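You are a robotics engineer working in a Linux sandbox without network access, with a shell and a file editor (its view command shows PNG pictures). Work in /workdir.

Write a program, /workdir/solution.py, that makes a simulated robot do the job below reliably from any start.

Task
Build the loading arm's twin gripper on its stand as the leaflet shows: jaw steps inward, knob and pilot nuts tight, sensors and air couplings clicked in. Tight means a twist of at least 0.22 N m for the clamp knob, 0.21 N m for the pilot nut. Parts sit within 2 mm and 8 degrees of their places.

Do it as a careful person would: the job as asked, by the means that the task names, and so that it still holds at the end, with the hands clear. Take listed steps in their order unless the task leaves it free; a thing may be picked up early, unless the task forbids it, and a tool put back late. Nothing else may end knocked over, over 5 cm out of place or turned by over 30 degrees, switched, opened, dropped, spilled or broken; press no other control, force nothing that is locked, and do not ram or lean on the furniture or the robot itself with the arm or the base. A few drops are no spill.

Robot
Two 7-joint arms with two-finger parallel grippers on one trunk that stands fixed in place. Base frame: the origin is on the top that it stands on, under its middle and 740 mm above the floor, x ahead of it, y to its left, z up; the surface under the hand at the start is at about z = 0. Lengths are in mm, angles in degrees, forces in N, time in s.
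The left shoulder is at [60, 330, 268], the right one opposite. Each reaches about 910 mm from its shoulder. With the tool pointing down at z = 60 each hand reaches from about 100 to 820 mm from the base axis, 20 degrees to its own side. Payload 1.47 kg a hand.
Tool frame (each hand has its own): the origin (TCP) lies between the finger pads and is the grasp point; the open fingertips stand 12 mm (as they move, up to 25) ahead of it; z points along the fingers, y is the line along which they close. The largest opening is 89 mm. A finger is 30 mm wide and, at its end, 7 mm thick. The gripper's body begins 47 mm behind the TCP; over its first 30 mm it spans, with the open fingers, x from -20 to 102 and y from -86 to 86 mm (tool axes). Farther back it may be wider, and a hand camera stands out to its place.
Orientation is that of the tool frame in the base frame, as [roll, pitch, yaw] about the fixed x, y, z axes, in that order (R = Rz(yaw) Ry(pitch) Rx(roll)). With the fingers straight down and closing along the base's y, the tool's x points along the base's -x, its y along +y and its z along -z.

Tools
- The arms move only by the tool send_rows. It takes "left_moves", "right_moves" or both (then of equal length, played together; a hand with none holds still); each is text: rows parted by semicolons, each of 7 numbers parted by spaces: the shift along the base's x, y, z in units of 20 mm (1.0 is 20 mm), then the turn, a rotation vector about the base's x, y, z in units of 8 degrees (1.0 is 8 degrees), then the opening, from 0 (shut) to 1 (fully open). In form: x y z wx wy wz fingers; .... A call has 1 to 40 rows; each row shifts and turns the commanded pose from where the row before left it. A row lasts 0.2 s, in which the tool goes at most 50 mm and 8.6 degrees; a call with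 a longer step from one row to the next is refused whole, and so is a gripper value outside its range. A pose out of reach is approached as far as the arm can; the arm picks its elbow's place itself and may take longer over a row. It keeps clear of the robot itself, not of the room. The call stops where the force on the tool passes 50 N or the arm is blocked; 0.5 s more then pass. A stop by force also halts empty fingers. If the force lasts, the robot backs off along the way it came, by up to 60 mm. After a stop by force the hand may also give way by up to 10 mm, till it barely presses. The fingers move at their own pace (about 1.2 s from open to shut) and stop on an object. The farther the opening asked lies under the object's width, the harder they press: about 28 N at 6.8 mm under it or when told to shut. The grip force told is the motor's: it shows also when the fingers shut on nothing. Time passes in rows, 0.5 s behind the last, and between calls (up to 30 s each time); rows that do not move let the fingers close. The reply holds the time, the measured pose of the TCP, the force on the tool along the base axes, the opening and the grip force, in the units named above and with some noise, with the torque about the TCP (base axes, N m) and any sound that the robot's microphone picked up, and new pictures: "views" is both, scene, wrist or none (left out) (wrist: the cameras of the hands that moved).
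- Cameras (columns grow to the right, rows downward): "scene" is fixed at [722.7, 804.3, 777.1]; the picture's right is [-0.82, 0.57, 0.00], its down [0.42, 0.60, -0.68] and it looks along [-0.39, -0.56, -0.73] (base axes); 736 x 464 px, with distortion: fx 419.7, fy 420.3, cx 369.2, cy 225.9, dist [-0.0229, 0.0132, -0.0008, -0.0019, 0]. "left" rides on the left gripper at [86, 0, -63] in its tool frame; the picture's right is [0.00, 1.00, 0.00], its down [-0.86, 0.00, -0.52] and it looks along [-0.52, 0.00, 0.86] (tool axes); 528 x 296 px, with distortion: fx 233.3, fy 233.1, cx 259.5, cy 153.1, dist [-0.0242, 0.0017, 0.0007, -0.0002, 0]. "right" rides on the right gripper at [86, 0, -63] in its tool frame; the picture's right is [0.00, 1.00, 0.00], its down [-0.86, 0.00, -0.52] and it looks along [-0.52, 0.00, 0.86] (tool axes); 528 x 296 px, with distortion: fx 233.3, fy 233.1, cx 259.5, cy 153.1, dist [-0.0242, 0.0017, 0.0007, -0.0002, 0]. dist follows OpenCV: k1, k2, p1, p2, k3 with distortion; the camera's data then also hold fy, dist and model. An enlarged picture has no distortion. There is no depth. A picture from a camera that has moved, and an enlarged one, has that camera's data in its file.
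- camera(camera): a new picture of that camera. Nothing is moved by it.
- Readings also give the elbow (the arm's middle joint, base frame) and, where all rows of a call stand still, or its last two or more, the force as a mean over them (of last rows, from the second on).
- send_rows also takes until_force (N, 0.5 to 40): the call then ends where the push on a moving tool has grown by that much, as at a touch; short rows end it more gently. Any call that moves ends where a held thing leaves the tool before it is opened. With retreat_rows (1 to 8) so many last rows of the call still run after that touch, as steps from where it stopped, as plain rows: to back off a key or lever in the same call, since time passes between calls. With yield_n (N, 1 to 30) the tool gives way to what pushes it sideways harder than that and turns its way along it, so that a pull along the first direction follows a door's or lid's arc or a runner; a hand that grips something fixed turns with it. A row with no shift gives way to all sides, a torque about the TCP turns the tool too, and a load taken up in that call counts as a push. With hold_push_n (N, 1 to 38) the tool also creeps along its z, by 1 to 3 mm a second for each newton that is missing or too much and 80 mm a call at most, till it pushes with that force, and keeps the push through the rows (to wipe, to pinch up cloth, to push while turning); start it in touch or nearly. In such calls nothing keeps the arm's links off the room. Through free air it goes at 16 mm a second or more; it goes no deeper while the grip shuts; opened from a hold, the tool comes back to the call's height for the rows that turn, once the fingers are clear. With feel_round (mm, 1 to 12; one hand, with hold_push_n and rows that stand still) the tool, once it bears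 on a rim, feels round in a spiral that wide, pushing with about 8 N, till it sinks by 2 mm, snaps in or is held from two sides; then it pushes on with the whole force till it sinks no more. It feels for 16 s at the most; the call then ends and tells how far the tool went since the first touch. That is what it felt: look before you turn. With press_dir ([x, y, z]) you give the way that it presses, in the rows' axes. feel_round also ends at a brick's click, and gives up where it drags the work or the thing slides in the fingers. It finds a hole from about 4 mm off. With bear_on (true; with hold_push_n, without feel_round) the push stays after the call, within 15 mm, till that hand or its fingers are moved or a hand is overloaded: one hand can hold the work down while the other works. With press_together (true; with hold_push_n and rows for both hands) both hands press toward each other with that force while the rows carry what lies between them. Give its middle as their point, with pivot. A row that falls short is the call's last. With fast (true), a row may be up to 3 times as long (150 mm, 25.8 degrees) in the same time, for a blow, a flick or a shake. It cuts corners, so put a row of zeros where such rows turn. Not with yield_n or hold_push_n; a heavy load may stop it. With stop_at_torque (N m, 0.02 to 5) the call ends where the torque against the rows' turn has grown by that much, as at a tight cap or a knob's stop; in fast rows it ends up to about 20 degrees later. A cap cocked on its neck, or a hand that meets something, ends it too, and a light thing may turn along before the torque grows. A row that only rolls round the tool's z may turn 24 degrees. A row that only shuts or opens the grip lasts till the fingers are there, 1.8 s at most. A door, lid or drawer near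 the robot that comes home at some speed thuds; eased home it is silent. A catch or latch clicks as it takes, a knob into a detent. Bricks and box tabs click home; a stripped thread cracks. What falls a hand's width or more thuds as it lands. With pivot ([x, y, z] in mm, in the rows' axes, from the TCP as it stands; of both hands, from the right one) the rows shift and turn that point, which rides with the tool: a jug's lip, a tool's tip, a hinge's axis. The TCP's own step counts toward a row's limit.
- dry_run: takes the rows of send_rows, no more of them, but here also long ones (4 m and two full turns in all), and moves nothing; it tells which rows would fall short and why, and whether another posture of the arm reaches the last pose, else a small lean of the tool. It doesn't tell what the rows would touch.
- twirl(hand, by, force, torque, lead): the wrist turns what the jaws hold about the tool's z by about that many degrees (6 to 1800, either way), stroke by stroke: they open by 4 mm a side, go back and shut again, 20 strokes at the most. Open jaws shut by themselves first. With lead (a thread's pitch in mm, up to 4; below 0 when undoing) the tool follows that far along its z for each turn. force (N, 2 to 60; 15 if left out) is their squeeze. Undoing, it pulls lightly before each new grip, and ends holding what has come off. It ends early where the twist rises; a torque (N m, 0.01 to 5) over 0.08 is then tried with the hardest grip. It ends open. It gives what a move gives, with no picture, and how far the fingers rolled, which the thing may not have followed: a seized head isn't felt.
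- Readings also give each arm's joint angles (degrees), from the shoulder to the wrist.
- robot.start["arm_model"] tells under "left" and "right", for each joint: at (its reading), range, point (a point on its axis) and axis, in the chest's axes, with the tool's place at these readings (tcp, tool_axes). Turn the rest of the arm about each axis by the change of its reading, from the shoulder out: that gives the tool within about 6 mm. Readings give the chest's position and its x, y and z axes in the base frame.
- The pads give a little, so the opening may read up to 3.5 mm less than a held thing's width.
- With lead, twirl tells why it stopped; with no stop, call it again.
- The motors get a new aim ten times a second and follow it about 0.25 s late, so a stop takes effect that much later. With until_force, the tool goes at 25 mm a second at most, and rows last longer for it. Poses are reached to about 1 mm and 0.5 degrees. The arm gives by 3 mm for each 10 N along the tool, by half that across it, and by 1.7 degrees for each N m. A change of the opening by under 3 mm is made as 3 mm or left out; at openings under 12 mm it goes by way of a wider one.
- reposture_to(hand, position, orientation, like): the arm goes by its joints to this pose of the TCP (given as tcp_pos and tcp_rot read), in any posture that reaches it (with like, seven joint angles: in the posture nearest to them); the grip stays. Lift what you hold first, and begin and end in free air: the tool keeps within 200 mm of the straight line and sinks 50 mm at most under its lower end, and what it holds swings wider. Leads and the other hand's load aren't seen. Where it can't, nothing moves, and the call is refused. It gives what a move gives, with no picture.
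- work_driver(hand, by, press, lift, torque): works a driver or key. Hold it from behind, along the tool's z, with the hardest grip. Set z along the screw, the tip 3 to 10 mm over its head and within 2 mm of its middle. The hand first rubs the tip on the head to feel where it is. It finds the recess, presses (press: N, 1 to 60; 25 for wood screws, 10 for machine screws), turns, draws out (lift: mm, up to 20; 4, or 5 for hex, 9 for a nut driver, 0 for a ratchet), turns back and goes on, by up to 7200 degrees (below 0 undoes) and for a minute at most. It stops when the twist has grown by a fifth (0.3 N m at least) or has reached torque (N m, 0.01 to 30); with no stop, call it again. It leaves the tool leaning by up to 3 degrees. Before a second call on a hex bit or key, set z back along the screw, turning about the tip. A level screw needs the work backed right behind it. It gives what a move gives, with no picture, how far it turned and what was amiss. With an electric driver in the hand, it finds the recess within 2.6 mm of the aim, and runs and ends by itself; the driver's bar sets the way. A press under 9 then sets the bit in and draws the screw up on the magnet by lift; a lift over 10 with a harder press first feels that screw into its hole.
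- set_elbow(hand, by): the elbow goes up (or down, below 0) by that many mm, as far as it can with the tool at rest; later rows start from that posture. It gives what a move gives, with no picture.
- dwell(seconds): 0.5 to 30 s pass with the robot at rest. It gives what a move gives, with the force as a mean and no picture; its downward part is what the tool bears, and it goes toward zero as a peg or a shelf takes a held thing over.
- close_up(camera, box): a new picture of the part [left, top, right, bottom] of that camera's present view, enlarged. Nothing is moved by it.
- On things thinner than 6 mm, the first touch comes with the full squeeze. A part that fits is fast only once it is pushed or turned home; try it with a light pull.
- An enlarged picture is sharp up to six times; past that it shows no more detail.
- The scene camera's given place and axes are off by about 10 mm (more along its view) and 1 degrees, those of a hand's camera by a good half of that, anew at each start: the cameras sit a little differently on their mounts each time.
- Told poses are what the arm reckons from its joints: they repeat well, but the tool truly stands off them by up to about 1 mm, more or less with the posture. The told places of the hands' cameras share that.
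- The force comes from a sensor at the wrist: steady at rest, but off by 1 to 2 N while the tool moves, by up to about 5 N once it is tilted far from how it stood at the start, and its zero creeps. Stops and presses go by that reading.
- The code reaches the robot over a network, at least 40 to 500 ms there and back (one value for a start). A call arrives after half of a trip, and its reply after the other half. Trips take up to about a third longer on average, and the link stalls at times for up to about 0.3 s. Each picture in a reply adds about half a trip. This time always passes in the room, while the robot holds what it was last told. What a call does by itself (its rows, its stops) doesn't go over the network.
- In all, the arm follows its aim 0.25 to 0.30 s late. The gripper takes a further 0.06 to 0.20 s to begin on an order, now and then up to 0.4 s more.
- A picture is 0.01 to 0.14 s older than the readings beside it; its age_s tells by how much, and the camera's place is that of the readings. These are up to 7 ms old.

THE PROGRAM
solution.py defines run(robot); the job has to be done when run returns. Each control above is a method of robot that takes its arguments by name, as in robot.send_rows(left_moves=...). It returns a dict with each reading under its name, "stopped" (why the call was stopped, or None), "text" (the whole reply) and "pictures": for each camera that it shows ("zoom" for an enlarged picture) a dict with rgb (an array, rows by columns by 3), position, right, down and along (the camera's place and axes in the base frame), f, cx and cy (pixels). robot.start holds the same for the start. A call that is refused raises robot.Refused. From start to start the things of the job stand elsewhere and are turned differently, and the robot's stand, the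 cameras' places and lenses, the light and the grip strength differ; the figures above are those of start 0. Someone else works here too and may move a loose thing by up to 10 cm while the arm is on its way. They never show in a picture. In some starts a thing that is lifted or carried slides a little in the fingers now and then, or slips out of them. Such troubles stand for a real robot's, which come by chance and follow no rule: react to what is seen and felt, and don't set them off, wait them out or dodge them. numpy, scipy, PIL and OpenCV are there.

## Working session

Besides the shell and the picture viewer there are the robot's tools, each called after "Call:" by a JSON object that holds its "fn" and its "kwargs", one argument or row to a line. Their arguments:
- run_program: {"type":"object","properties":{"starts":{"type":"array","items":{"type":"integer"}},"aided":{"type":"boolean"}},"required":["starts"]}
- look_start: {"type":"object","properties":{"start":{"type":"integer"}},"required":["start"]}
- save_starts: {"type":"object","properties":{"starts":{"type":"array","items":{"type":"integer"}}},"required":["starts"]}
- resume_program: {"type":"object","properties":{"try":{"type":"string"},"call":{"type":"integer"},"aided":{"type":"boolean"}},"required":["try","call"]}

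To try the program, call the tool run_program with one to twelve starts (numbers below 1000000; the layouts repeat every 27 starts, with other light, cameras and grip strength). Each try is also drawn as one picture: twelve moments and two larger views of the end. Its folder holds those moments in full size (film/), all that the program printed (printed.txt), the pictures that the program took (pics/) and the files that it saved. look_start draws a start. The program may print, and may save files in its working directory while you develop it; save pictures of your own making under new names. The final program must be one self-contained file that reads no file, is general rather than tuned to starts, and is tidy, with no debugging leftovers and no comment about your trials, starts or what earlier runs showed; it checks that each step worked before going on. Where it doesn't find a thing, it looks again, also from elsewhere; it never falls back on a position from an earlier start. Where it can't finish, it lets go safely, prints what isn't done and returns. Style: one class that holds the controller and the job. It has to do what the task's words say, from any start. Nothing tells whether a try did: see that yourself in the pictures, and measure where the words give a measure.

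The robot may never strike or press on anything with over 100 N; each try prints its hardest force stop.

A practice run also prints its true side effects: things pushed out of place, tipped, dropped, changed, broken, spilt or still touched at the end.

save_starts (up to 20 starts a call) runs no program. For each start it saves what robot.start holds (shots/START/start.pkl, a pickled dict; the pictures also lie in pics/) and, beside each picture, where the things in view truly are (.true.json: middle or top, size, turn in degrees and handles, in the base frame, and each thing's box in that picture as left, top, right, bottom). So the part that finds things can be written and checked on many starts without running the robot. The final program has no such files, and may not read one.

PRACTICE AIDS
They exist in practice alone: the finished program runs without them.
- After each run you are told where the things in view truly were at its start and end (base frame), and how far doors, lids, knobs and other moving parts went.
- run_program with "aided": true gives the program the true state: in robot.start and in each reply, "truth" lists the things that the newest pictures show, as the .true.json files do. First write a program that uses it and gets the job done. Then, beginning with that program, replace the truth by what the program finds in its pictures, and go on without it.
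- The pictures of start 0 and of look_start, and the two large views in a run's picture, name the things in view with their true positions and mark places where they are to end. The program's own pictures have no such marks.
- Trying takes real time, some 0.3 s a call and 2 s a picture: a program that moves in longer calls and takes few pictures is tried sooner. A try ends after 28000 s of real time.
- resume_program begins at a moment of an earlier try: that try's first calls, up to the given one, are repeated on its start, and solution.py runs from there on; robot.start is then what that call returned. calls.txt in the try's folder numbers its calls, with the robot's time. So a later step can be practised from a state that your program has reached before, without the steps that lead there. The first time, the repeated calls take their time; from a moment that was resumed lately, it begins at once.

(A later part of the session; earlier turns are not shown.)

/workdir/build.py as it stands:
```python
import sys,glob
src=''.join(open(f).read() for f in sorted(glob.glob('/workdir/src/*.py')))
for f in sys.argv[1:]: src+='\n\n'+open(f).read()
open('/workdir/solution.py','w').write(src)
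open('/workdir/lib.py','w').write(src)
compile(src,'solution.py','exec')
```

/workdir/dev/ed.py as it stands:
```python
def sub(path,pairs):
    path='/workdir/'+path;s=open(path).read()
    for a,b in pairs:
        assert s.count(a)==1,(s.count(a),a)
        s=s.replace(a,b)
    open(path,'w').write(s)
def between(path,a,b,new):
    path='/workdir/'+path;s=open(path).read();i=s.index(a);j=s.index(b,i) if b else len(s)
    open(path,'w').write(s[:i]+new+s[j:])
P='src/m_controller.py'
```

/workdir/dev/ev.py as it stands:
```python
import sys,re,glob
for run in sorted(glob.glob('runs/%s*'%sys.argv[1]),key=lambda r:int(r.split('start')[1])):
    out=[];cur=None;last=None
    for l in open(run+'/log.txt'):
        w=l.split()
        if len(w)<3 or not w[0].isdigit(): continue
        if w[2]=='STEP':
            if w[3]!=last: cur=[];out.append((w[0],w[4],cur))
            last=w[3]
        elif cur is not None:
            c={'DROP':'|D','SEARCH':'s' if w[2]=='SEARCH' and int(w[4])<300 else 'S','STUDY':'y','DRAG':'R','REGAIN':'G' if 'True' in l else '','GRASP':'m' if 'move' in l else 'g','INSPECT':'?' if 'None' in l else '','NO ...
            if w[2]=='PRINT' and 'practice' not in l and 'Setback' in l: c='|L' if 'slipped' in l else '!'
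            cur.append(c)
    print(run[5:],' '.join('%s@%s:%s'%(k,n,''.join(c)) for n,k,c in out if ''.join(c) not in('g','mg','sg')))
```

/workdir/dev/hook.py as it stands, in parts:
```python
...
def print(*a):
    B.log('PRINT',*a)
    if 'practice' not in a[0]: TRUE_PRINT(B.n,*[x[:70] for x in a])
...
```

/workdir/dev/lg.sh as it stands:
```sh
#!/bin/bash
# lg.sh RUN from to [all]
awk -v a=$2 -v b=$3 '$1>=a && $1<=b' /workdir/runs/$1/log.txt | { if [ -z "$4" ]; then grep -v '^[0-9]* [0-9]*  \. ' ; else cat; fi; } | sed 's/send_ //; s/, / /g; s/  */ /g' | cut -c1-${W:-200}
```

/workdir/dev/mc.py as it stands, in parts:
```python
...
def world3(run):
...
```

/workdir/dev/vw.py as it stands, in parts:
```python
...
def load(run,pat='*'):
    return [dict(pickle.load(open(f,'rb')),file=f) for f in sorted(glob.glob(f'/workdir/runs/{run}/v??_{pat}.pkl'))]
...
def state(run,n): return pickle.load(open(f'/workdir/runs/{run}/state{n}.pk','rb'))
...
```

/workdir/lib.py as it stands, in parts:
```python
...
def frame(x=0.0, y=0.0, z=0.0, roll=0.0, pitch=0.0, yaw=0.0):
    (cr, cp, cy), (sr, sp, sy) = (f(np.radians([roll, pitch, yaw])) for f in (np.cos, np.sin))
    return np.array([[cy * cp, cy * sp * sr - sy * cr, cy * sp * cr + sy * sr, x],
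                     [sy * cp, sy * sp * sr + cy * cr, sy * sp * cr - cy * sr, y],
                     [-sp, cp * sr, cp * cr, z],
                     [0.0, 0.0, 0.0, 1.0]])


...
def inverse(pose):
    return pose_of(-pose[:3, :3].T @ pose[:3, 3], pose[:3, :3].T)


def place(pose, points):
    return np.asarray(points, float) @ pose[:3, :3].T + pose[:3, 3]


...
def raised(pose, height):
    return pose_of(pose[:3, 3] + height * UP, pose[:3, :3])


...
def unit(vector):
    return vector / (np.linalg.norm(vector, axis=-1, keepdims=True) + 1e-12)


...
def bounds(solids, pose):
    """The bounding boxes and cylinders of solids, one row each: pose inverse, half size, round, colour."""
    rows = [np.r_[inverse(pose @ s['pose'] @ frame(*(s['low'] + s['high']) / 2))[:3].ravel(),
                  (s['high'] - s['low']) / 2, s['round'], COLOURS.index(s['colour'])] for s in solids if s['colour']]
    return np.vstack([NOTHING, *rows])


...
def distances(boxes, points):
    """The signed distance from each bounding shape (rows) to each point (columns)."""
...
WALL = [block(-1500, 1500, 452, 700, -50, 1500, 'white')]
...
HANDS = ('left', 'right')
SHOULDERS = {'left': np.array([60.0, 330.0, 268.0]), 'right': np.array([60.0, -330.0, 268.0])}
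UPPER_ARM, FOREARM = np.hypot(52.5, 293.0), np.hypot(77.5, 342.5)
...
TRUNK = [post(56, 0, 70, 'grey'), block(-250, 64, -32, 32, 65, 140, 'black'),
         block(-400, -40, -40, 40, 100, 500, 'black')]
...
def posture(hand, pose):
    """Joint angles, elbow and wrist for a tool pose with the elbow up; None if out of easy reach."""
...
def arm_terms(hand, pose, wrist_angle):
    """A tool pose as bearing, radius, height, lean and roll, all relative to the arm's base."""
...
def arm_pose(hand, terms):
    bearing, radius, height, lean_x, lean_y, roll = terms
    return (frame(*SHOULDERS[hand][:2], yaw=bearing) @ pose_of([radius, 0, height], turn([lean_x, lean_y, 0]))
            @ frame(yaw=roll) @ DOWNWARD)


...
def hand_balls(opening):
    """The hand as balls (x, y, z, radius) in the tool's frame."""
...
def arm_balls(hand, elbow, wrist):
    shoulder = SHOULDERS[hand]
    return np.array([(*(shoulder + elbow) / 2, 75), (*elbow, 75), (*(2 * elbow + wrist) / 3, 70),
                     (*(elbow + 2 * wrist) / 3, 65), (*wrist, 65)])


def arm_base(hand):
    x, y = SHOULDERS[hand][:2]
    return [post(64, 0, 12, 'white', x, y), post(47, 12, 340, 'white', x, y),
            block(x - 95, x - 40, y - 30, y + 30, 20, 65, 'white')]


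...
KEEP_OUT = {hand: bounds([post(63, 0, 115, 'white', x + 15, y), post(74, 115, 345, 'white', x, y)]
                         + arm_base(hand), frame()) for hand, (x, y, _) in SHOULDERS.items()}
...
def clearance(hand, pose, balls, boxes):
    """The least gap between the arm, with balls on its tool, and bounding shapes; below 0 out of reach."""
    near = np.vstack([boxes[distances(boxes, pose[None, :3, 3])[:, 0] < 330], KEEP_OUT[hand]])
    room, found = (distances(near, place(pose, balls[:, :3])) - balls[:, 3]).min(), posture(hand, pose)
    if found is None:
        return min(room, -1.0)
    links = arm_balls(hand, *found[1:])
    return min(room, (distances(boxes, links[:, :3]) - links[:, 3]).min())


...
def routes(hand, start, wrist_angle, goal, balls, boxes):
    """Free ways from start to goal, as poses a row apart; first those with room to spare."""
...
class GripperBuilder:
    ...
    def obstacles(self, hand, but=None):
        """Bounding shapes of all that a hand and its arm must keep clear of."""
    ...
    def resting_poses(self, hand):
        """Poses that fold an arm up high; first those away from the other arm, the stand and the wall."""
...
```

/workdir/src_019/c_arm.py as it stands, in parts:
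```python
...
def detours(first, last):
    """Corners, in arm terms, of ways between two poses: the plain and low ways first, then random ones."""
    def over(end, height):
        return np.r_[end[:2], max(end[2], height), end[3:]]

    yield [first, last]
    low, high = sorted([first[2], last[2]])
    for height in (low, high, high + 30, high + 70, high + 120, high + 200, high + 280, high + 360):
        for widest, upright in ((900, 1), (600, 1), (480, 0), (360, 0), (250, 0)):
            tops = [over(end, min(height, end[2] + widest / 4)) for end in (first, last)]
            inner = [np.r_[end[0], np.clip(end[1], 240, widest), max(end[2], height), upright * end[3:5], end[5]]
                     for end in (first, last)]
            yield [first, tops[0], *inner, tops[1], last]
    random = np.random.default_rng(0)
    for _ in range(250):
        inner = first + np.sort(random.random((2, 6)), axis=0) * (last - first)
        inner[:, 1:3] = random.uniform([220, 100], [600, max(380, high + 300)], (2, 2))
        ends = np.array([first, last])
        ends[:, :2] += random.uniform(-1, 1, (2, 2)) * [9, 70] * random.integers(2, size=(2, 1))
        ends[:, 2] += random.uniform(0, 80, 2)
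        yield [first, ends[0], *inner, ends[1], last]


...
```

View /workdir/runs/019_start10/film.png

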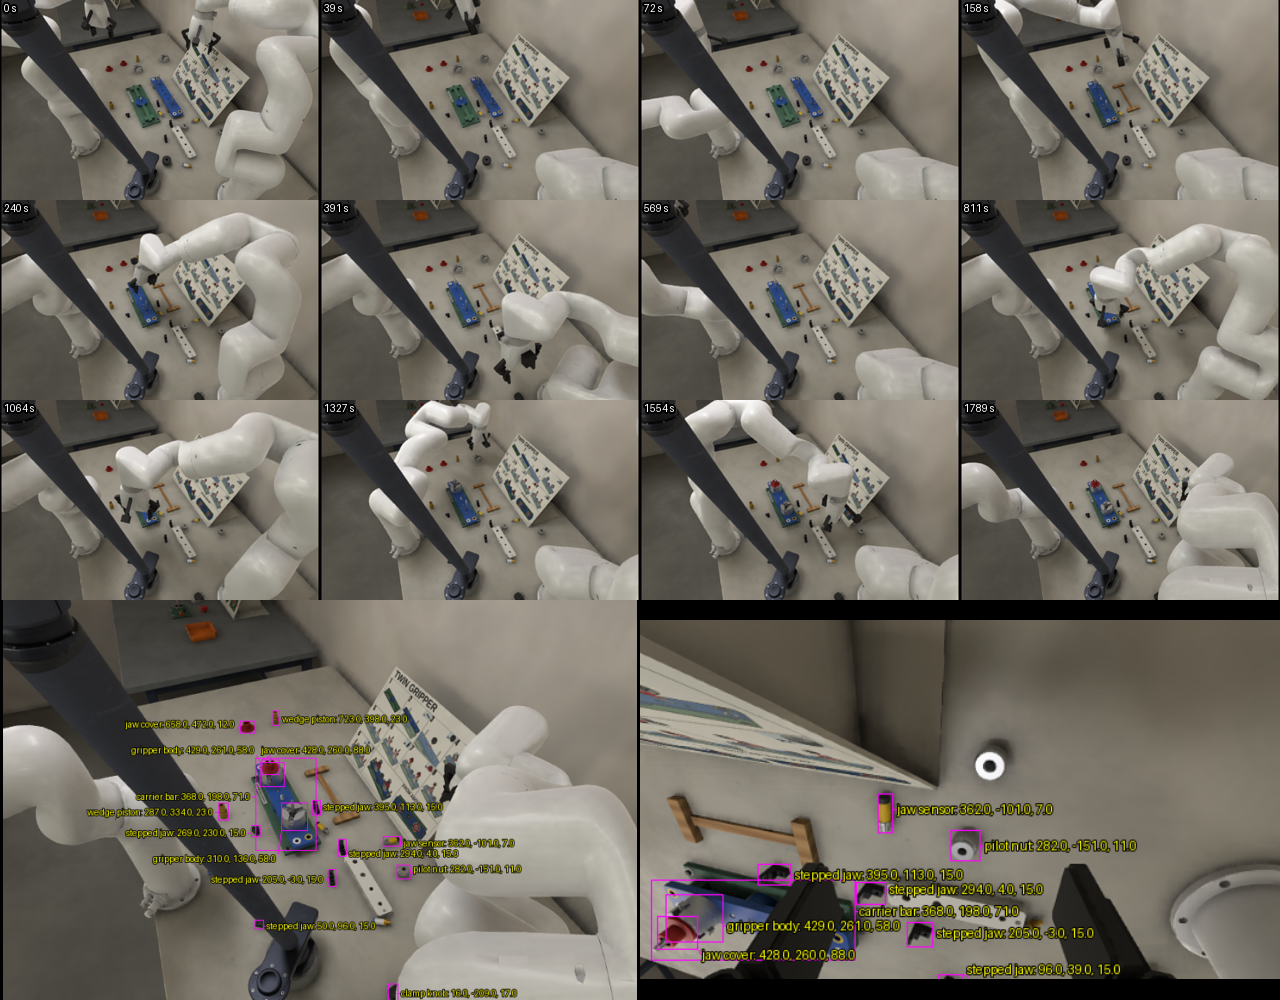

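```bash
cd /workdir && cat > dev/t32.py <<'E'
from vw import *
import os
for n in range(20):
    r=[x for x in sorted(glob.glob('runs/01[5-9]_start*')) if int(x.split('start')[1])%27==n and glob.glob(x+'/state*.pk')]
    if not r: print(n,None);continue
    f=sorted(glob.glob(r[-1]+'/state*.pk'))[0];s=pickle.load(open(f,'rb'));B=s['bench']
    print(n,s['main'],[place(inverse(B),SHOULDERS[h])[:2].round() for h in (s['main'],s['side'])],place(inverse(B),np.zeros(3))[:2].round())
E
./py dev/t32.py; cat dev/mc.py; cat dev/plan_sim.py | head -80
```

```text
0 left [array([ 125., -310.]), array([591., 157.])] [ 400. -119.]
1 right [array([-125., -311.]), array([-591.,  157.])] [-400. -119.]
2 left [array([ 175., -261.]), array([641., 206.])] [450. -70.]
3 right [array([-175., -261.]), array([-640.,  207.])] [-450.  -69.]
4 left [array([ 124., -310.]), array([590., 157.])] [ 400. -119.]
5 left [array([ 175., -262.]), array([641., 206.])] [450. -70.]
6 left [array([ 174., -261.]), array([641., 205.])] [450. -70.]
7 right [array([-175., -260.]), array([-639.,  209.])] [-450.  -68.]
8 left [array([ 125., -262.]), array([591., 205.])] [400. -71.]
9 left [array([ 124., -311.]), array([591., 156.])] [ 400. -120.]
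10 left [array([ 124., -311.]), array([591., 156.])] [ 400. -120.]
11 left [array([ 124., -311.]), array([591., 156.])] [ 400. -120.]
12 None
13 left [array([ 125., -311.]), array([591., 157.])] [ 400. -119.]
14 right [array([-174., -260.]), array([-640.,  207.])] [-450.  -69.]
15 None
16 None
17 None
18 None
19 left [array([  74., -261.]), array([541., 205.])] [350. -70.]
# offline Monte-Carlo of planning: a last part of some kind lies anyhow anywhere
from plan_sim import *
import os,io,contextlib
def fresh(t): return dict(thing_at(t['kind'],t['pose']),sure=True)
def world3(run):
    n=int(run.split('start')[1])%27
    st=pickle.load(open(sorted(glob.glob(f'runs/{run}/state*.pk'),key=lambda f:int(f.split('state')[-1][:-3]))[0],'rb'))
    r=F(n);b=B(r);r.b=b;b.log=[]
    for k in('stand','bench','leaflet','main','side'): setattr(b,k,st[k])
    b.true_leaflet=b.leaflet;b.things=[fresh(t) for t in st['things'] if t['kind'] not in COUNTS or lies_as_usual(t['kind'],t['pose'])]
    if not b.known('rest'): b.things.append(fresh(dict(kind='rest',pose=b.stand@frame(0,140))))
    for b.hand in HANDS: b.unwind(345,0)
    b.hand=b.side;b.use(b.main);b.searches=[]
    return b
RUNS=[r[5:] for r in sorted(glob.glob('runs/015_start*')+glob.glob('runs/014_start*')) if glob.glob(r+'/state*.pk')]
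def case(seed):
    rng=np.random.default_rng(seed);run=rng.choice(RUNS);b=world3(run)
    k=rng.choice([1,3,5,11,11,11,11,13,15,17,19]);kind,seat=STEPS[k];b.built=STEPS[:k]
    old=b.known(kind);b.things=[t for t in b.things if t['kind'] in('rack','rest') or (t['kind'] in b.to_fit() and t['kind']!=kind)]
    way=RESTING[kind][rng.integers(len(RESTING[kind]))]
    while True:
        a=old[rng.integers(len(old))]['pose'][:3,3];s=(b.stand@seat)[:3,3]
        p=(a+(s-a)*rng.random()+rng.normal(0,45,3))*[1,1,0]
        if rng.random()<.2: p=place(b.stand,[rng.uniform(-160,160),rng.uniform(-45,45),10.1])
        t=fresh(dict(kind=kind,pose=rested(kind,frame(0,0,0,*way,rng.uniform(0,360))[:3,:3],p)))
        if distances(np.vstack([b.fixtures()]+[x['boxes'] for x in b.things]),place(t['pose'],part_points(kind)[:]*.9+MIDDLES[kind]*.1)).min()>0 and distances(np.vstack([b.fixtures()]+[x['boxes'] for x in b.things]),place(t['pose'],CORNERS[kind])).min()>-.2 and place(inverse(b.bench),p)[1]>-350: break
    b.things.append(t);b.info='%d %s %s %s at %s'%(seed,run,kind,way,place(inverse(b.bench),p).round().astype(int));b.step=kind,seat
    return b
if __name__=='__main__':
  for seed in (range(int(sys.argv[1]),int(sys.argv[2])) if sys.argv[1]!='l' else map(int,sys.argv[2:])):
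    b=case(seed);t0=time.process_time();f=io.StringIO();ok=False
    try:
        with contextlib.redirect_stdout(f): b.fit(*b.step);ok=True
    except Setback as e: b.log.append(str(e))
    print('OK  ' if ok else 'FAIL',b.info,'%.0fs'%(time.process_time()-t0),' '.join(b.log),flush=True)
# kinematic run of the whole job with truth in place of vision
from vw import *
from fake import Fake
import lib,sys,time
class F(Fake):
    def send_rows(s,**k):
        r=Fake.send_rows(s,**k);h=s.b.hand
        if s.r[h+'_width']<1: s.r[h+'_width']=s.w
        s.r['stopped']=None;s.r['text']='snap';return dict(s.r)
    def set_elbow(s,hand,by): return s.put(hand)
    def dry_run(s,**k): return dict(text='',stopped=None)
    def twirl(s,hand,**k): s.T[hand]=raised(s.T[hand],-ENTRY[s.kind]+5);s.r[hand+'_width']=s.w+14;return dict(s.put(hand),**{'stopped':'torque asked','fingers rolled':2300})
class B(GripperBuilder):
    def calibrate(s): s.mounts[s.hand]=CAMERA_MOUNT
    def look(s,*a,**k): return dict(tool=s.tool())
    def search_round(s,p): pass
    def drag(s,p):
        s.log.append('DRAG%s L%d'%('' if p['hand']==s.main else '/S',180-tilt(p['take']['tool'])));GripperBuilder.drag(s,p);t=p['thing']
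        if not any(t is x for x in s.things): s.things.append(dict(thing_at(t['kind'],rested(t['kind'],t['pose'][:3,:3],(middle_of(t)+p['shift'])*[1,1,0])),sure=True))
    def search(s,p,*a):
        pass
    def find_leaflet(s):
        s.leaflet=s.true_leaflet
    def inspect(s,t): return t
    def see_held(s,v): return 0,0
    def lower(s,t,f): s.go(t);return True
    def see_stand(s,*a): return s.stand
    def seen_height(s,*a): return 0
    def grasp(s,p):
        k=p['thing']['kind'];s.robot.w=grips(k)[p['grip']]['width'];s.robot.kind=k
        lean=180-tilt(p['take']['tool'])
        s.log.append('%s%s%s:%d%s'%(k[:2],'' if p['hand']==s.main else '/S','' if p['goal'] is None else '*',p['cost'],'L%d'%lean if lean>1 else ''))
        GripperBuilder.grasp(s,p)
    def travel(s,g,*a,**k):
        r=GripperBuilder.travel(s,g,*a,**k)
        if not r: s.log.append('!')
        return r
def world(n):
    r=F(n);b=B(r);r.b=b;b.log=[];b.find_stand();T=truth(n);t=T[0][1]
    yaw=min((-135,-45),key=lambda y:abs(y-heading(b.bench[:,0])))
    S=frame(*t['centre'][:2],yaw=yaw)@frame(0,-140)
    if gap(S,b.bench)[0]>30: S=frame(*b.bench[:2,3],yaw=yaw)
    if n in(0,1,4,8): S=pickle.load(open(f'runs/007_start{n}/cal2.pk','rb'))[1]
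    Bp=frame(*t['centre'],yaw=t['yaw'],roll={4:-17,8:-20}.get(n,0))@frame(z=-43)
    L={6:(-20,250,-2),7:(-55,214,-5.5),9:(0,232,0),10:(60,242,0),11:(-88,200,-2),12:(-21,204,1),16:(-68,222,0)}.get(n,(0,245,0))
    b.leaflet=b.true_leaflet=S@frame(L[0],L[1],yaw=L[2])
    b.stand=b.bench=S;b.find_stand=lambda:None
    b.things=[thing_at('bar',Bp),thing_at('rack',S@frame(300,95.5)),thing_at('rest',S@frame(0,140))]
    for k,t in T[1:]: b.things.append(thing_at(k,rested(k,frame(0,0,0,*RESTING[k][0],t['yaw'])[:3,:3],[*t['centre'][:2],0])))
    rng=np.random.default_rng(n)
    for k,c in COUNTS.items():
        while len(b.known(k))<c:
            p=place(S,[rng.uniform(-450,550),rng.uniform(-270,350),0])
            if p[0]>50 and min(np.linalg.norm(p[:2]-s[:2]) for s in SHOULDERS.values())<760 and distances(np.vstack([b.fixtures()]+[t['boxes'] for t in b.things]),p[None]+[0,0,5]).min()>30:
                b.things.append(thing_at(k,rested(k,frame(0,0,0,*RESTING[k][0],rng.uniform(0,360))[:3,:3],p)))
    return b
if __name__=='__main__':
  for n in map(int,sys.argv[1:]):
    b=world(n);t0=time.time()
    try: b.run()
    except (Setback,SystemError) as e: print('FAIL',e,STEPS[len(b.built)%20][0],[place(inverse(b.stand),t['pose'][:3,3]).round() for t in b.known(STEPS[len(b.built)%20][0])])
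    print(n,b.main,'%.0fs cpu %.0fs sim'%(time.time()-t0,b.readings['t']),' '.join(b.log),flush=True)
```

```bash
cd /workdir && cp -r src src_019b && cat > /tmp/e.py <<'E'
from ed import *
sub('src/c_arm.py',[("""def arm_base(hand):""",'''def swung_elbows(hand, elbow, wrist):
    """The elbow as balls where it may drift to on a way: the more the arm is folded, the farther."""
    axis, upper = unit(wrist - SHOULDERS[hand]), elbow - SHOULDERS[hand]
    sine, lever = min(0.57 * np.hypot(*upper[:2]) / UPPER_ARM / np.hypot(*axis[:2]), 0.8), upper - axis * (upper @ axis)
    sunk = elbow - lever * (1 - np.sqrt(1 - sine ** 2))
    return np.array([(*sunk + side * sine * np.cross(axis, lever), 70) for side in (-1, 1)])


def arm_base(hand):'''),
("    links = arm_balls(hand, *found[1:])\n","    links = np.vstack([arm_balls(hand, *found[1:]), swung_elbows(hand, *found[1:])])\n")])
E
./py /tmp/e.py && ./py build.py && cat > dev/t33.py <<'E'
from mc import *
import lib
b=world3('019_start2');keep=lib.swung_elbows
for h in HANDS:
    b.hand=h;boxes=b.obstacles(h)
    print(h,[(round(arm_terms(h,p,0)[0]),round(posture(h,p)[0][1]),round(clearance(h,p,hand_balls(89),boxes))) for p in b.resting_poses(h)[:6]])
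boxes=bounds(WALL+TRUNK,b.bench);boxes=np.vstack([bounds(WALL,b.bench),bounds(TRUNK,frame())])
for h in HANDS:
  for z in (30,250):
    print(h,z)
    for r in (150,180,210,250,300,350,400,500,600):
        row=''
        for be in range(-140,141,10):
            p=arm_pose(h,[be,r,z,0,0,0]);lib.swung_elbows=lambda *a:np.zeros((0,4));a=clearance(h,p,hand_balls(50),boxes)>3;lib.swung_elbows=keep;c=clearance(h,p,hand_balls(50),boxes)>3
            row+='#' if c else 'x' if a else '.'
        print(r,row)
E
./py dev/t33.py
```

```text
left [(90, -40, 102), (75, -40, 88), (60, -40, 92), (45, -40, 113), (30, -40, 99), (15, -40, 68)]
right [(45, -40, 11), (30, -40, 34), (60, -40, 0), (90, -40, 12), (75, -40, 0), (15, -40, 4)]
left 30
150 .............................
180 .............................
210 .............................
250 ##....#######################
300 #......######################
350 .......######################
400 ......#######################
500 .....########################
600 .....x###..##################
left 250
150 ##############xxx###...##xxxx
180 ##############xxx####..###xxx
210 ###.##########xx###########xx
250 ##..#########################
300 #....########################
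350 .....########################
400 .....########################
500 .....########################
600 .....####..##################
right 30
150 .............................
180 .............................
210 .............................
250 #####..........########....##
300 ####............######......#
350 ####............######.......
400 ####............#######......
500 ###..............#######.....
600 ###..............######x.....
right 250
150 xxxx##......xxx##xxxxxx......
180 xxx###........x##xxxxxx......
210 xxx###........x##xxxxxxx.....
250 #####..........#####xxxxx....
300 ####............########....#
350 ####............########.....
400 ####............########.....
500 ###..............#######.....
600 ###..............#######.....
```

```bash
cd /workdir && sed -i 's|/ np.hypot(\*axis\[:2\]), 0.8), upper|/ np.hypot(*axis[:2]), 0.7), upper|' src/c_arm.py && ./py build.py && ./py dev/t33.py | head -2 && cat > dev/t34.py <<'E'
# route out from beside the base
from mc import *
import lib
b=world3('019_start10');st=state('019_start10',186);v=wl('019_start10',177)
b.things=[t for t in st['things'] if t['kind']!='knob'];b.built=st['built'];b.hand='right'
t=[t for t in v['d']['things'] if t['kind']=='knob'][0]
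print(v['tool'],posture('right',v['tool']))
boxes=b.obstacles('right')
for dz in (-60,-30,0,8,30,60,100): 
    p=raised(v['tool'],dz);print(dz,clearance('right',p,hand_balls(35),boxes),(distances(KEEP_OUT['right'],place(p,hand_balls(35)[:,:3]))-hand_balls(35)[:,3]).min(),posture('right',p) and posture('right',p)[0])
E
./py dev/t34.py
```

```text
left [(90, -40, 102), (75, -40, 88), (60, -40, 92), (45, -40, 113), (30, -40, 83), (15, -40, 68)]
right [(45, -40, 32), (30, -40, 60), (60, -40, 13), (90, -40, 10), (75, -40, 6), (15, -40, 4)]
[[  -0.64    0.54    0.54    3.4 ]
 [   0.42    0.84   -0.35 -200.6 ]
 [  -0.65    0.     -0.76   90.2 ]
 [   0.      0.      0.      1.  ]] (array([130.75, -15.9 ,   0.  , 161.1 , -10.92,  74.11,  -9.73]), array([  79.43, -352.55,  564.17]), array([ -89.71, -156.26,  327.16]))
-60 25.082252918247818 42.94891565131142 [129.88  -2.41   0.   162.44 -12.85  59.51  -6.94]
-30 25.082252918247818 50.42464357388812 [130.35  -9.57   0.   162.14 -11.71  66.84  -8.45]
0 25.082252918247818 45.47523851145134 [130.75 -15.9    0.   161.1  -10.92  74.11  -9.73]
8 25.082252918247818 40.728486419148545 [130.85 -17.43   0.   160.7  -10.76  76.01 -10.03]
30 25.082252918247818 32.135023922471305 [131.1  -21.26   0.   159.35 -10.41  81.14 -10.82]
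60 25.082252918247818 31.936546080017322 [131.4  -25.62   0.   156.96 -10.1   87.81 -11.79]
100 25.082252918247818 31.936546080017322 [131.77 -29.92   0.   152.91  -9.92  96.08 -12.93]
```

```bash
cd /workdir && cat >> dev/t34.py <<'E'
import time
st2=wl('019_start10',192)
print(b.readings['left_tcp_pos'])
start=raised(v['tool'],7)
goal=arm_pose('right',[42,318,99,0,0,0])
balls=hand_balls(35)
for nm,g in (('plain',goal),('lean',arm_pose('right',[42,318,99,0,40,0])),('roll',arm_pose('right',[42,318,99,0,0,100])),('rest',b.resting_poses('right')[0])):
    t0=time.time();w=next(routes('right',start,-11,g,balls,boxes),None);print(nm,w and len(w),time.time()-t0,clearance('right',g,balls,boxes))
print(arm_terms('right',start,-11))
f=arm_terms('right',start,-11)
for be in range(60,125,5):
    print(be,[int(clearance('right',arm_pose('right',[be,r,f[2],*f[3:]]),balls,boxes)) for r in range(120,400,20)],[int(clearance('right',arm_pose('right',[be,r,200,*f[3:]]),balls,boxes)) for r in range(120,400,20)])
E
./py dev/t34.py | tail -20
```

```text
100 25.082252918247818 31.936546080017322 [131.77 -29.92   0.   152.91  -9.92  96.08 -12.93]
[437.7, 410.9, 345.0]
plain None 1.9120380878448486 68.48632866416759
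lean None 1.6915502548217773 65.7180777274659
roll None 1.8656096458435059 67.01325940405115
rest None 1.128509759902954 110.57808083296914
[113.62 141.24  97.2  -22.21  33.51  33.41]
60 [16, 35, 55, 58, 54, 53, 53, 51, 53, 53, 47, 39, 35, 35] [10, 30, 50, 70, 84, 93, 101, 110, 118, 120, 110, 102, 94, 85]
65 [17, 37, 33, 33, 39, 42, 43, 46, 43, 48, 54, 45, 42, 40] [10, 30, 50, 59, 64, 70, 77, 84, 91, 95, 82, 71, 60, 51]
70 [18, 27, 14, 8, 13, 20, 23, 25, 20, 22, 29, 36, 27, 13] [10, 30, 48, 45, 47, 51, 55, 60, 67, 75, 60, 46, 32, 20]
75 [20, 24, 5, -12, -13, -8, -3, 2, 3, -3, 1, 6, 6, -10] [10, 30, 35, 33, 34, 38, 41, 42, 48, 51, 46, 29, 13, 0]
80 [16, 11, 6, -13, -33, -37, -33, -17, -13, -16, -15, -12, -8, -21] [10, 11, 13, 11, 9, 12, 15, 17, 20, 24, 28, 24, 6, -9]
85 [1, -9, -11, -10, -30, -50, -39, -19, -15, -16, -25, -25, -10, -15] [1, -9, -11, -10, -14, -13, -12, -11, -10, -9, -1, 3, 3, -4]
90 [-5, -23, -35, -37, -37, -46, -43, -37, -37, -37, -33, -33, -25, -24] [-5, -23, -35, -37, -37, -39, -40, -41, -41, -42, -33, -23, -24, -25]
95 [0, -20, -40, -60, -64, -66, -68, -66, -68, -67, -47, -50, -53, -55] [0, -20, -40, -60, -64, -66, -68, -70, -72, -69, -49, -49, -52, -55]
100 [9, -10, -30, -49, -69, -89, -81, -93, -97, -78, -62, -77, -81, -85] [9, -10, -30, -49, -69, -89, -81, -90, -99, -80, -61, -65, -79, -84]
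105 [20, 1, -17, -37, -56, -75, -94, -91, -99, -91, -72, -69, -86, -103] [10, 1, -17, -37, -56, -75, -94, -91, -97, -94, -75, -56, -72, -90]
110 [24, 15, -3, -22, -41, -59, -78, -92, -95, -102, -89, -70, -72, -89] [10, 15, -3, -22, -41, -59, -78, -92, -95, -99, -92, -73, -58, -76]
115 [24, 30, 12, -5, -23, -41, -60, -78, -93, -95, -101, -90, -73, -72] [10, 30, 12, -5, -23, -41, -60, -78, -93, -95, -98, -93, -76, -59]
120 [24, 40, 30, 12, -4, -21, -39, -56, -73, -90, -93, -96, -96, -79] [10, 30, 30, 12, -4, -21, -39, -56, -73, -90, -93, -93, -99, -83]
```

```bash
cd /workdir && cat > /tmp/e.py <<'E'
from ed import *
sub('src/c_arm.py',[("((900, 1), (600, 1), (480, 0), (360, 0), (250, 0)):","((900, 1), (600, 1), (480, 0), (360, 0), (250, 0), (175, 0)):"),
("""        inner[:, 1:3] = random.uniform([220, 100], [600, max(380, high + 300)], (2, 2))
""","""        inner[:, 1:3] = random.uniform([150, 100], [600, max(380, high + 300)], (2, 2))
        inner[:, 3:5] *= random.integers(2)
""")])
E
./py /tmp/e.py; ./py build.py; ./py dev/t34.py | sed -n 12,16p; sed -i 's/^import time$/import time\nlib.swung_elbows=lambda *a:np.zeros((0,4))/' dev/t34.py;  ./py dev/t34.py | sed -n 12,16p
```

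```text
[437.7, 410.9, 345.0]
plain 44 0.2531895637512207 68.48632866416759
lean 44 0.25354599952697754 65.7180777274659
roll 32 0.23871970176696777 67.01325940405115
rest 43 0.25818467140197754 110.57808083296914
[437.7, 410.9, 345.0]
plain 40 0.12291812896728516 68.48632866416759
lean 40 0.1282815933227539 65.7180777274659
roll 28 0.15693998336791992 67.01325940405115
rest 43 0.2944765090942383 143.35408075148263
```

```bash
cd /workdir && (OUT=/workdir/v/s1.png ./py dev/t31.py 018,019 body,knob,cover,piston > /tmp/s1.txt 2>&1 &) ; OUT=/workdir/v/s2.png timeout 560 ./py dev/t31.py 018,019 jaw,coupling,sensor > /tmp/s2.txt 2>&1; cat /tmp/s1.txt; echo; cat /tmp/s2.txt
```

```text
0 0 492 cover was e0.71 -> t0 e0.61 c0.93 ev2355 z12 moved 0 T 1 t0 6s
1 0 530 cover was e0.74 -> t0 e0.63 c0.92 ev2313 z12 moved 0 T 1 t0 7s
2 2 124 knob was e0.39 -> t0 e0.41 c0.95 ev1218 z16 moved 11 T 1 t0 4s
3 2 224 body was e0.56 -> t0 e0.51 c0.84 ev3288 z18 moved 1 T 3 t0 38s
4 3 176 body was e0.64 -> t0 e0.65 c0.45 ev2489 z18 moved 1 T 3 t0 37s
5 3 225 body was e0.65 -> t0 e0.62 c0.53 ev2728 z18 moved 1 T 2 t0 36s
6 3 277 body was e0.68 -> t0 e0.64 c0.50 ev2649 z18 moved 0 T 2 t0 36s
7 4 152 body was e0.67 -> t0 e0.60 c0.42 ev2243 z18 moved 1 T 2 t0 37s
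8 4 178 body was e0.65 -> t0 e0.61 c0.58 ev2741 z18 moved 0 T 2 t0 37s

0 0 281 coupling was e0.62 -> t180 e0.64 c0.48 ev295 z19 moved 1  2s
1 0 404 sensor was e0.64 -> t93 e0.58 c0.88 ev597 z8 moved 1  2s
2 0 441 sensor was e0.67 -> t93 e0.66 c0.81 ev610 z8 moved 1 T 1 t93 4s
3 2 457 coupling was e0.73 -> t93 e0.66 c0.59 ev503 z8 moved 0 T 0 t94 3s
4 2 468 coupling was e0.72 -> t93 e0.66 c0.31 ev365 z8 moved 1  3s
5 2 508 coupling was e0.66 -> t93 e0.66 c0.65 ev510 z8 moved 0 T 1 t94 3s
6 6 357 jaw was e0.69 -> t136 e0.65 c0.81 ev578 z5 moved 1 T 1 t137 19s
7 6 432 jaw was e0.47 -> t81 e0.68 c0.81 ev489 z11 moved 6 T 1 t81 17s
8 6 468 jaw was e0.69 -> t136 e0.62 c0.96 ev554 z5 moved 1 T 1 t137 11s
9 6 549 jaw was e0.71 -> t90 e0.71 c0.97 ev667 z6 moved 1 T 0 t90 5s
10 6 611 jaw was e0.72 -> t90 e0.73 c0.95 ev772 z6 moved 1 T 1 t90 5s
11 6 700 jaw was e0.84 -> t90 e0.69 c0.97 ev693 z6 moved 0 T 0 t90 5s
12 6 735 jaw was e0.82 -> t90 e0.67 c0.97 ev709 z6 moved 2 T 0 t90 10s
13 6 771 jaw was e0.81 -> t90 e0.79 c0.95 ev808 z6 moved 0 T 0 t90 10s
14 7 331 jaw was e0.75 -> t0 e0.74 c0.90 ev883 z14 moved 2 T 1 t0 7s
15 7 463 jaw was e0.69 -> t0 e0.74 c0.90 ev822 z14 moved 1 T 1 t0 5s
16 7 504 jaw was e0.84 -> t90 e0.72 c0.92 ev736 z6 moved 1 T 1 t90 4s
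17 7 589 jaw was e0.00 -> None  11s
18 7 600 jaw was e0.00 -> None  11s
19 7 609 jaw was e0.00 -> None  8s
20 7 621 jaw was e0.00 -> None T 11 t0 5s
21 7 698 jaw was e0.71 -> t136 e0.74 c0.92 ev683 z5 moved 2 T 1 t137 5s
22 7 708 jaw was e0.00 -> None  11s
23 7 720 jaw was e0.00 -> None  5s
24 7 763 jaw was e0.77 -> t90 e0.75 c0.72 ev539 z13 moved 1 T 1 t90 4s
25 7 775 jaw was e0.47 -> None  8s
26 8 217 coupling was e0.72 -> t93 e0.74 c0.39 ev433 z8 moved 0  3s
27 8 284 coupling was e0.65 -> t180 e0.70 c0.58 ev317 z19 moved 1  2s
28 8 357 sensor was e0.76 -> t93 e0.69 c0.86 ev706 z8 moved 0 T 1 t93 2s
29 8 407 sensor was e0.58 -> t92 e0.69 c0.85 ev568 z9 moved 1  2s
30 8 445 sensor was e0.64 -> t92 e0.67 c0.84 ev585 z9 moved 2  2s
31 8 492 sensor was e0.66 -> t93 e0.68 c0.86 ev682 z8 moved 1  2s
32 11 291 coupling was e0.83 -> t93 e0.72 c0.64 ev515 z8 moved 0  4s
33 11 333 coupling was e0.74 -> t93 e0.73 c0.44 ev436 z8 moved 1 T 1 t94 4s
34 13 448 coupling was e0.65 -> t93 e0.69 c0.26 ev321 z8 moved 0  3s
35 13 492 coupling was e0.66 -> t180 e0.65 c0.53 ev309 z19 moved 0  2s
36 14 389 jaw was e0.59 -> t90 e0.54 c0.80 ev502 z13 moved 1 T 1 t90 7s
37 14 494 jaw was e0.73 -> t0 e0.69 c0.93 ev832 z14 moved 1 T 1 t0 5s
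38 14 563 jaw was e0.62 -> t0 e0.61 c0.81 ev680 z14 moved 0 T 1 t0 5s
39 14 630 jaw was e0.78 -> t0 e0.68 c0.90 ev767 z14 moved 1 T 1 t0 5s
40 14 670 jaw was e0.53 -> t59 e0.57 c0.66 ev358 z13 moved 1 T 2 t60 17s
41 14 715 jaw was e0.65 -> t90 e0.62 c0.74 ev548 z13 moved 1 T 0 t90 5s
42 14 791 jaw was e0.53 -> t90 e0.57 c0.93 ev542 z6 moved 1 T 1 t90 5s
```

```bash
cd /workdir && ./py dev/ev.py 019; grep -h 'PRINT Setback' runs/019*/log.txt | grep -v practice | sed 's/^[0-9]* [0-9]* PRINT//' | sort | uniq -c | sort -rn
```

```text
019_start0 knob@89:smg nut@187:g|Dsyg coupling@244:m|DsynnCnnnnmg sensor@371:g!snym|Dsnnnyg cover@460:g!syg|Dsyg
019_start2 knob@99:syg body@149:g|DgG body@174:g!g|Lsyg nut@274:yg|Dsyg nut@351:g|Lsnnnyg|Lsnyg coupling@445:nyym|Dsymg
019_start3 knob@95:smg body@147:?symg|Dsyg body@243:m|Dsymg cover@309:g|DgG|DgG nut@350:g|DsyyySyyy?snnyyyCSyyySnynnynSyySnnyyyg
019_start4 knob@86:sg|DgG body@123:?sy?sy?sy?sy?sy?sy?sy?sy?sy?!sy?sy?sy?syg body@575:g!sy?syg cover@667:g|Dsyg cover@728:g|D
019_start6 piston@178:g|Dsyg|Lsym|Lsnymg|DgG jaw@312:g|Dsyg jaw@392:g|Dsyg|Dsyg jaw@493:mg|Dsnnymm|Dsnnymg jaw@643:mg|Dsnym!sym!snnymm|Ls
019_start7 knob@98:s?symg piston@220:g|DgG|DgG piston@261:g|DgG jaw@290:g|Dsyg jaw@350:g|DgG|DgG!g jaw@422:g|Dsyg|Dsnyg jaw@523:g|Dg!ssyyyyg jaw@646:mm|Dsyynnnym|Dsyym
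019_start8 knob@91:syg coupling@173:g|Dsymg coupling@252:m|Dsymg sensor@320:g|Dsnnyg sensor@378:?snnym|Dsnnymg|Lsyg cover@511:g|DgG cover@539:g|Dsyg|Dsyg nut@627:yg|Dsnyyymg
019_start10 knob@91:sg|DsCymnnnnnnnnnn!nsynnyn!SyySnnyySyyySyySynnyy!!!!!!!FAIL body@652:yg body@685:m|Dsyg cover@744:g|DgG nut@779:ySyyg|DsyyynnnnS
019_start11 body@123:g!g cover@175:g|Dsyg coupling@250:m|Dsym|Dsnnymg sensor@369:mg|DgG cover@413:?syRsyRsyRsym|Dsym|Dsymg nut@604:m
019_start13 body@153:g!syg nut@235:g|Dsynnnnyyg nut@319:Snyg|DgG coupling@407:m|Dsym|Dsymg coupling@529:m
019_start14 body@159:mg|Dsyg piston@227:g|Dsyg piston@276:g|Dsyg jaw@329:g|Dg!ssyg!g jaw@459:m|Dsyg jaw@510:mg|Lsyg|Dg!ssyg|Lsymg|Lsymg jaw@749:m|Dsymm|Ls
      7  Setback: no knob is found that can be taken.
      5  Setback: the jaw slipped out of the fingers.
      5  Setback: the fingers do not get round the jaw as planned.
      2  Setback: the piston slipped out of the fingers.
      2  Setback: the nut slipped out of the fingers.
      2  Setback: the fingers do not get round the body as planned.
      2  Setback: the body has slid in the fingers.
      1  Setback: the sensor slipped out of the fingers.
      1  Setback: the right arm finds no way to rest.
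      1  Setback: the knob cannot be set down as planned.
      1  Setback: the jaw stands proud of its seat.
      1  Setback: the jaw has slid in the fingers.
      1  Setback: the fingers do not get round the sensor as planned.
      1  Setback: the fingers do not get round the cover as planned.
      1  Setback: the body slipped out of the fingers.
      1  Setback: no body can be got.
```

```bash
cd /workdir && for x in "0 374 380" "0 464 470" "6 704 711" "6 740 746" "13 156 163" "4 578 585"; do set -- $x; echo "== $x"; W=190 dev/lg.sh 019_start$1 $2 $3 all; done
```

```text
== 0 374 380
374 1234 INSPECT sensor[ 85 189 8] y49 t93 e0.64 c0.82 <T 137 t93> -> sensor[ 84 189 8] y50 t93 e0.64 c0.81 <T 138 t93>
374 1234 GRASP left sensor direct cost 126 lean 52 open 18 w13 [439.2 25.2 28.4]
375 1238 . 5 [438.5 24.8 82.7] F [0.1 -2.1 -0.5] w 18.4 J3 -10 J7 -142 
376 1241 . 11 {'until_force': 7} [439. 25. 39.1] F [0.2 -1.3 0.2] w 18.4 J3 -10 J7 -150 ['stopped in row 11 (left hand): force']
377 1242 . 1 [438.9 24.8 39.2] F [0.4 -1.9 -0.3] w 18.4 J3 -10 J7 -150 
378 1245 . 5 {'until_force': 15} [438.5 25.3 82. ] F [0.3 -2.0 -0.5] w 18.4 J3 -10 J7 -142 
378 1245 PRINT Setback: the fingers do not get round the sensor as planned.
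379 1247 . 1 [438.8 25.2 82. ] F [0.2 -1.8 -0.6] w 26.4 J3 -10 J7 -142 
380 1249 . 7 [439. 25.7 165. ] F [0.4 -2.1 -0.5] w 26.4 J3 -10 J7 -125 
380 1249 STEP 7 sensor real 3412 cpu 239
== 0 464 470
464 1434 . 5 [581.5 547.1 88.9] F [-0.7 0.3 0.1] w 35.2 J3 -8 J7 4 
465 1437 . 11 {'until_force': 7} [581.8 546.8 34.9] F [-0.6 0.1 0.2] w 35.2 J3 -7 J7 3 
466 1439 . 1 [581.8 547. 35.1] F [-0.4 0.1 0.1] w 0.0 J3 -7 J7 3 
467 1441 . 1 [581.8 547. 35.1] F [-0.4 0.2 0.2] w 36.0 J3 -7 J7 3 
468 1444 . 6 {'until_force': 15} [581.3 547.9 89.7] F [-0.7 0.2 -0.4] w 36.0 J3 -8 J7 4 
468 1444 PRINT Setback: the fingers do not get round the cover as planned.
469 1446 . 1 [581.3 547.9 89.4] F [-0.7 0.2 -0.2] w 44.0 J3 -8 J7 3 
470 1448 . 6 [581.3 547.9 164.8] F [-0.7 -0.1 -0.1] w 44.0 J3 -9 J7 4 
470 1448 STEP 8 cover real 3873 cpu 268
== 6 704 711
704 1620 INSPECT jaw[ -8 -206 6] y58 t90 e0.49 c0.97 <T 0 t90> -> jaw[ -8 -206 6] y58 t90 e0.82 c0.94 <T 1 t90>
704 1620 GRASP left jaw move cost 140 lean 40 open 15 w5 [245.5 413.8 32.7]
705 1622 . 5 [245. 414.2 86.1] F [1.4 0.0 0.8] w 15.0 J3 10 J7 -4 
706 1625 . 11 {'until_force': 7} [245.1 414.5 32.2] F [1.3 -0.2 1.1] w 15.3 J3 9 J7 -1 
707 1627 . 1 [245. 414.7 32.2] F [1.5 0.0 1.0] w 12.2 J3 9 J7 -1 
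708 1628 . 1 [245. 414.6 32.2] F [1.4 0.1 0.9] w 15.3 J3 9 J7 -1 
709 1631 . 6 {'until_force': 15} [245.5 413.7 86.1] F [1.3 -0.2 0.8] w 15.3 J3 9 J7 -4 
709 1631 PRINT Setback: the fingers do not get round the jaw as planned.
710 1632 . 1 [245.3 413.8 86. ] F [1.3 -0.1 0.9] w 23.1 J3 9 J7 -4 
711 1634 . 7 [245.2 413.7 165.5] F [1.5 0.1 0.9] w 23.1 J3 9 J7 -6 
711 1634 STEP 10 jaw real 3767 cpu 367
== 6 740 746
740 1685 . 5 [246.7 414.2 87.1] F [1.3 0.1 0.8] w 15.3 J3 8 J7 -4 
741 1688 . 11 {'until_force': 7} [246.2 412.9 33.3] F [1.2 0.1 0.9] w 15.3 J3 7 J7 -3 
742 1689 . 1 [246.2 412.9 33.4] F [1.3 0.1 1.0] w 0.0 J3 7 J7 -3 
743 1691 . 1 [246.2 412.9 33.3] F [1.4 0.1 1.1] w 15.0 J3 7 J7 -3 
744 1694 . 6 {'until_force': 15} [246.8 414. 87.5] F [1.6 0.4 0.5] w 15.0 J3 7 J7 -4 
744 1694 PRINT Setback: the fingers do not get round the jaw as planned.
745 1695 . 1 [247. 414.1 87.6] F [1.4 0.3 0.7] w 22.8 J3 7 J7 -4 
746 1697 . 7 [246.4 414.1 165.2] F [1.3 0.0 0.8] w 22.8 J3 7 J7 -6 
746 1697 STEP 10 jaw real 3891 cpu 383
== 13 156 163
156 455 INSPECT body[-394 -3 18] y-170 t0 e0.51 c0.85 <T 3 t0> -> body[-393 -3 18] y-177 t0 e0.39 c0.83 <T 2 t0>
156 455 GRASP left body direct cost 10 lean 0 open 68 w58 [650.9 479.4 39.2]
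157 461 . 5 [650.8 478.8 92.7] F [0.0 0.5 0.0] w 67.6 J3 0 J7 3 
158 464 . 11 {'until_force': 7} [651. 478.8 38.8] F [0.3 0.3 0.3] w 67.6 J3 0 J7 3 
159 466 . 1 [651.4 478.6 39. ] F [0.1 0.3 0.2] w 0.0 J3 0 J7 3 
160 467 . 1 [651.5 478.6 38.9] F [0.2 0.2 0.3] w 68.4 J3 0 J7 3 
161 470 . 6 {'until_force': 15} [650.7 479.4 92.8] F [-0.2 0.5 0.1] w 68.4 J3 0 J7 3 
161 470 PRINT Setback: the fingers do not get round the body as planned.
162 471 . 1 [650.8 479.4 92.7] F [-0.1 0.6 0.0] w 76.4 J3 0 J7 3 
163 473 . 6 [650.7 479.3 165.5] F [0.0 0.4 0.0] w 76.4 J3 0 J7 3 
163 473 STEP 3 body real 1100 cpu 117
== 4 578 585
578 1439 . set_e 1 {'by': 250} [512.2 385. 100.3] F [-0.5 -0.8 -0.1] w 88.4 J3 -136 J7 18 ['left OOR: row 1']
579 1439 INSPECT body[-229 -33 18] y-178 t0 e0.61 c0.78 <T 3 t0> -> body[-228 -34 18] y-178 t0 e0.55 c0.25 <T 2 t0>
579 1439 GRASP left body direct cost 7 lean 0 open 68 w58 [511.5 385.1 39.2]
580 1446 . 5 [511.7 385.1 94.1] F [-0.2 -0.5 0.0] w 67.7 J3 -136 J7 18 
581 1448 . 11 {'until_force': 7} [512. 384.6 55. ] F [-1.0 -0.2 1.5] w 67.7 J3 -138 J7 24 ['stopped in row 10 (left hand): force']
582 1449 . 1 [512.3 385.1 55. ] F [-1.7 -1.4 2.5] w 68.0 J3 -138 J7 24 
583 1452 . 4 {'until_force': 15} [511.1 384.9 93.3] F [-0.4 -0.6 -0.2] w 67.7 J3 -133 J7 20 
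583 1452 PRINT Setback: the fingers do not get round the body as planned.
584 1453 . 1 [510.9 385. 93. ] F [-0.5 -0.7 -0.1] w 75.6 J3 -133 J7 20 
585 1455 . 6 [511. 385.2 165. ] F [-0.9 -0.6 -0.3] w 75.6 J3 -127 J7 11 
585 1455 STEP 3 body real 3441 cpu 644
```

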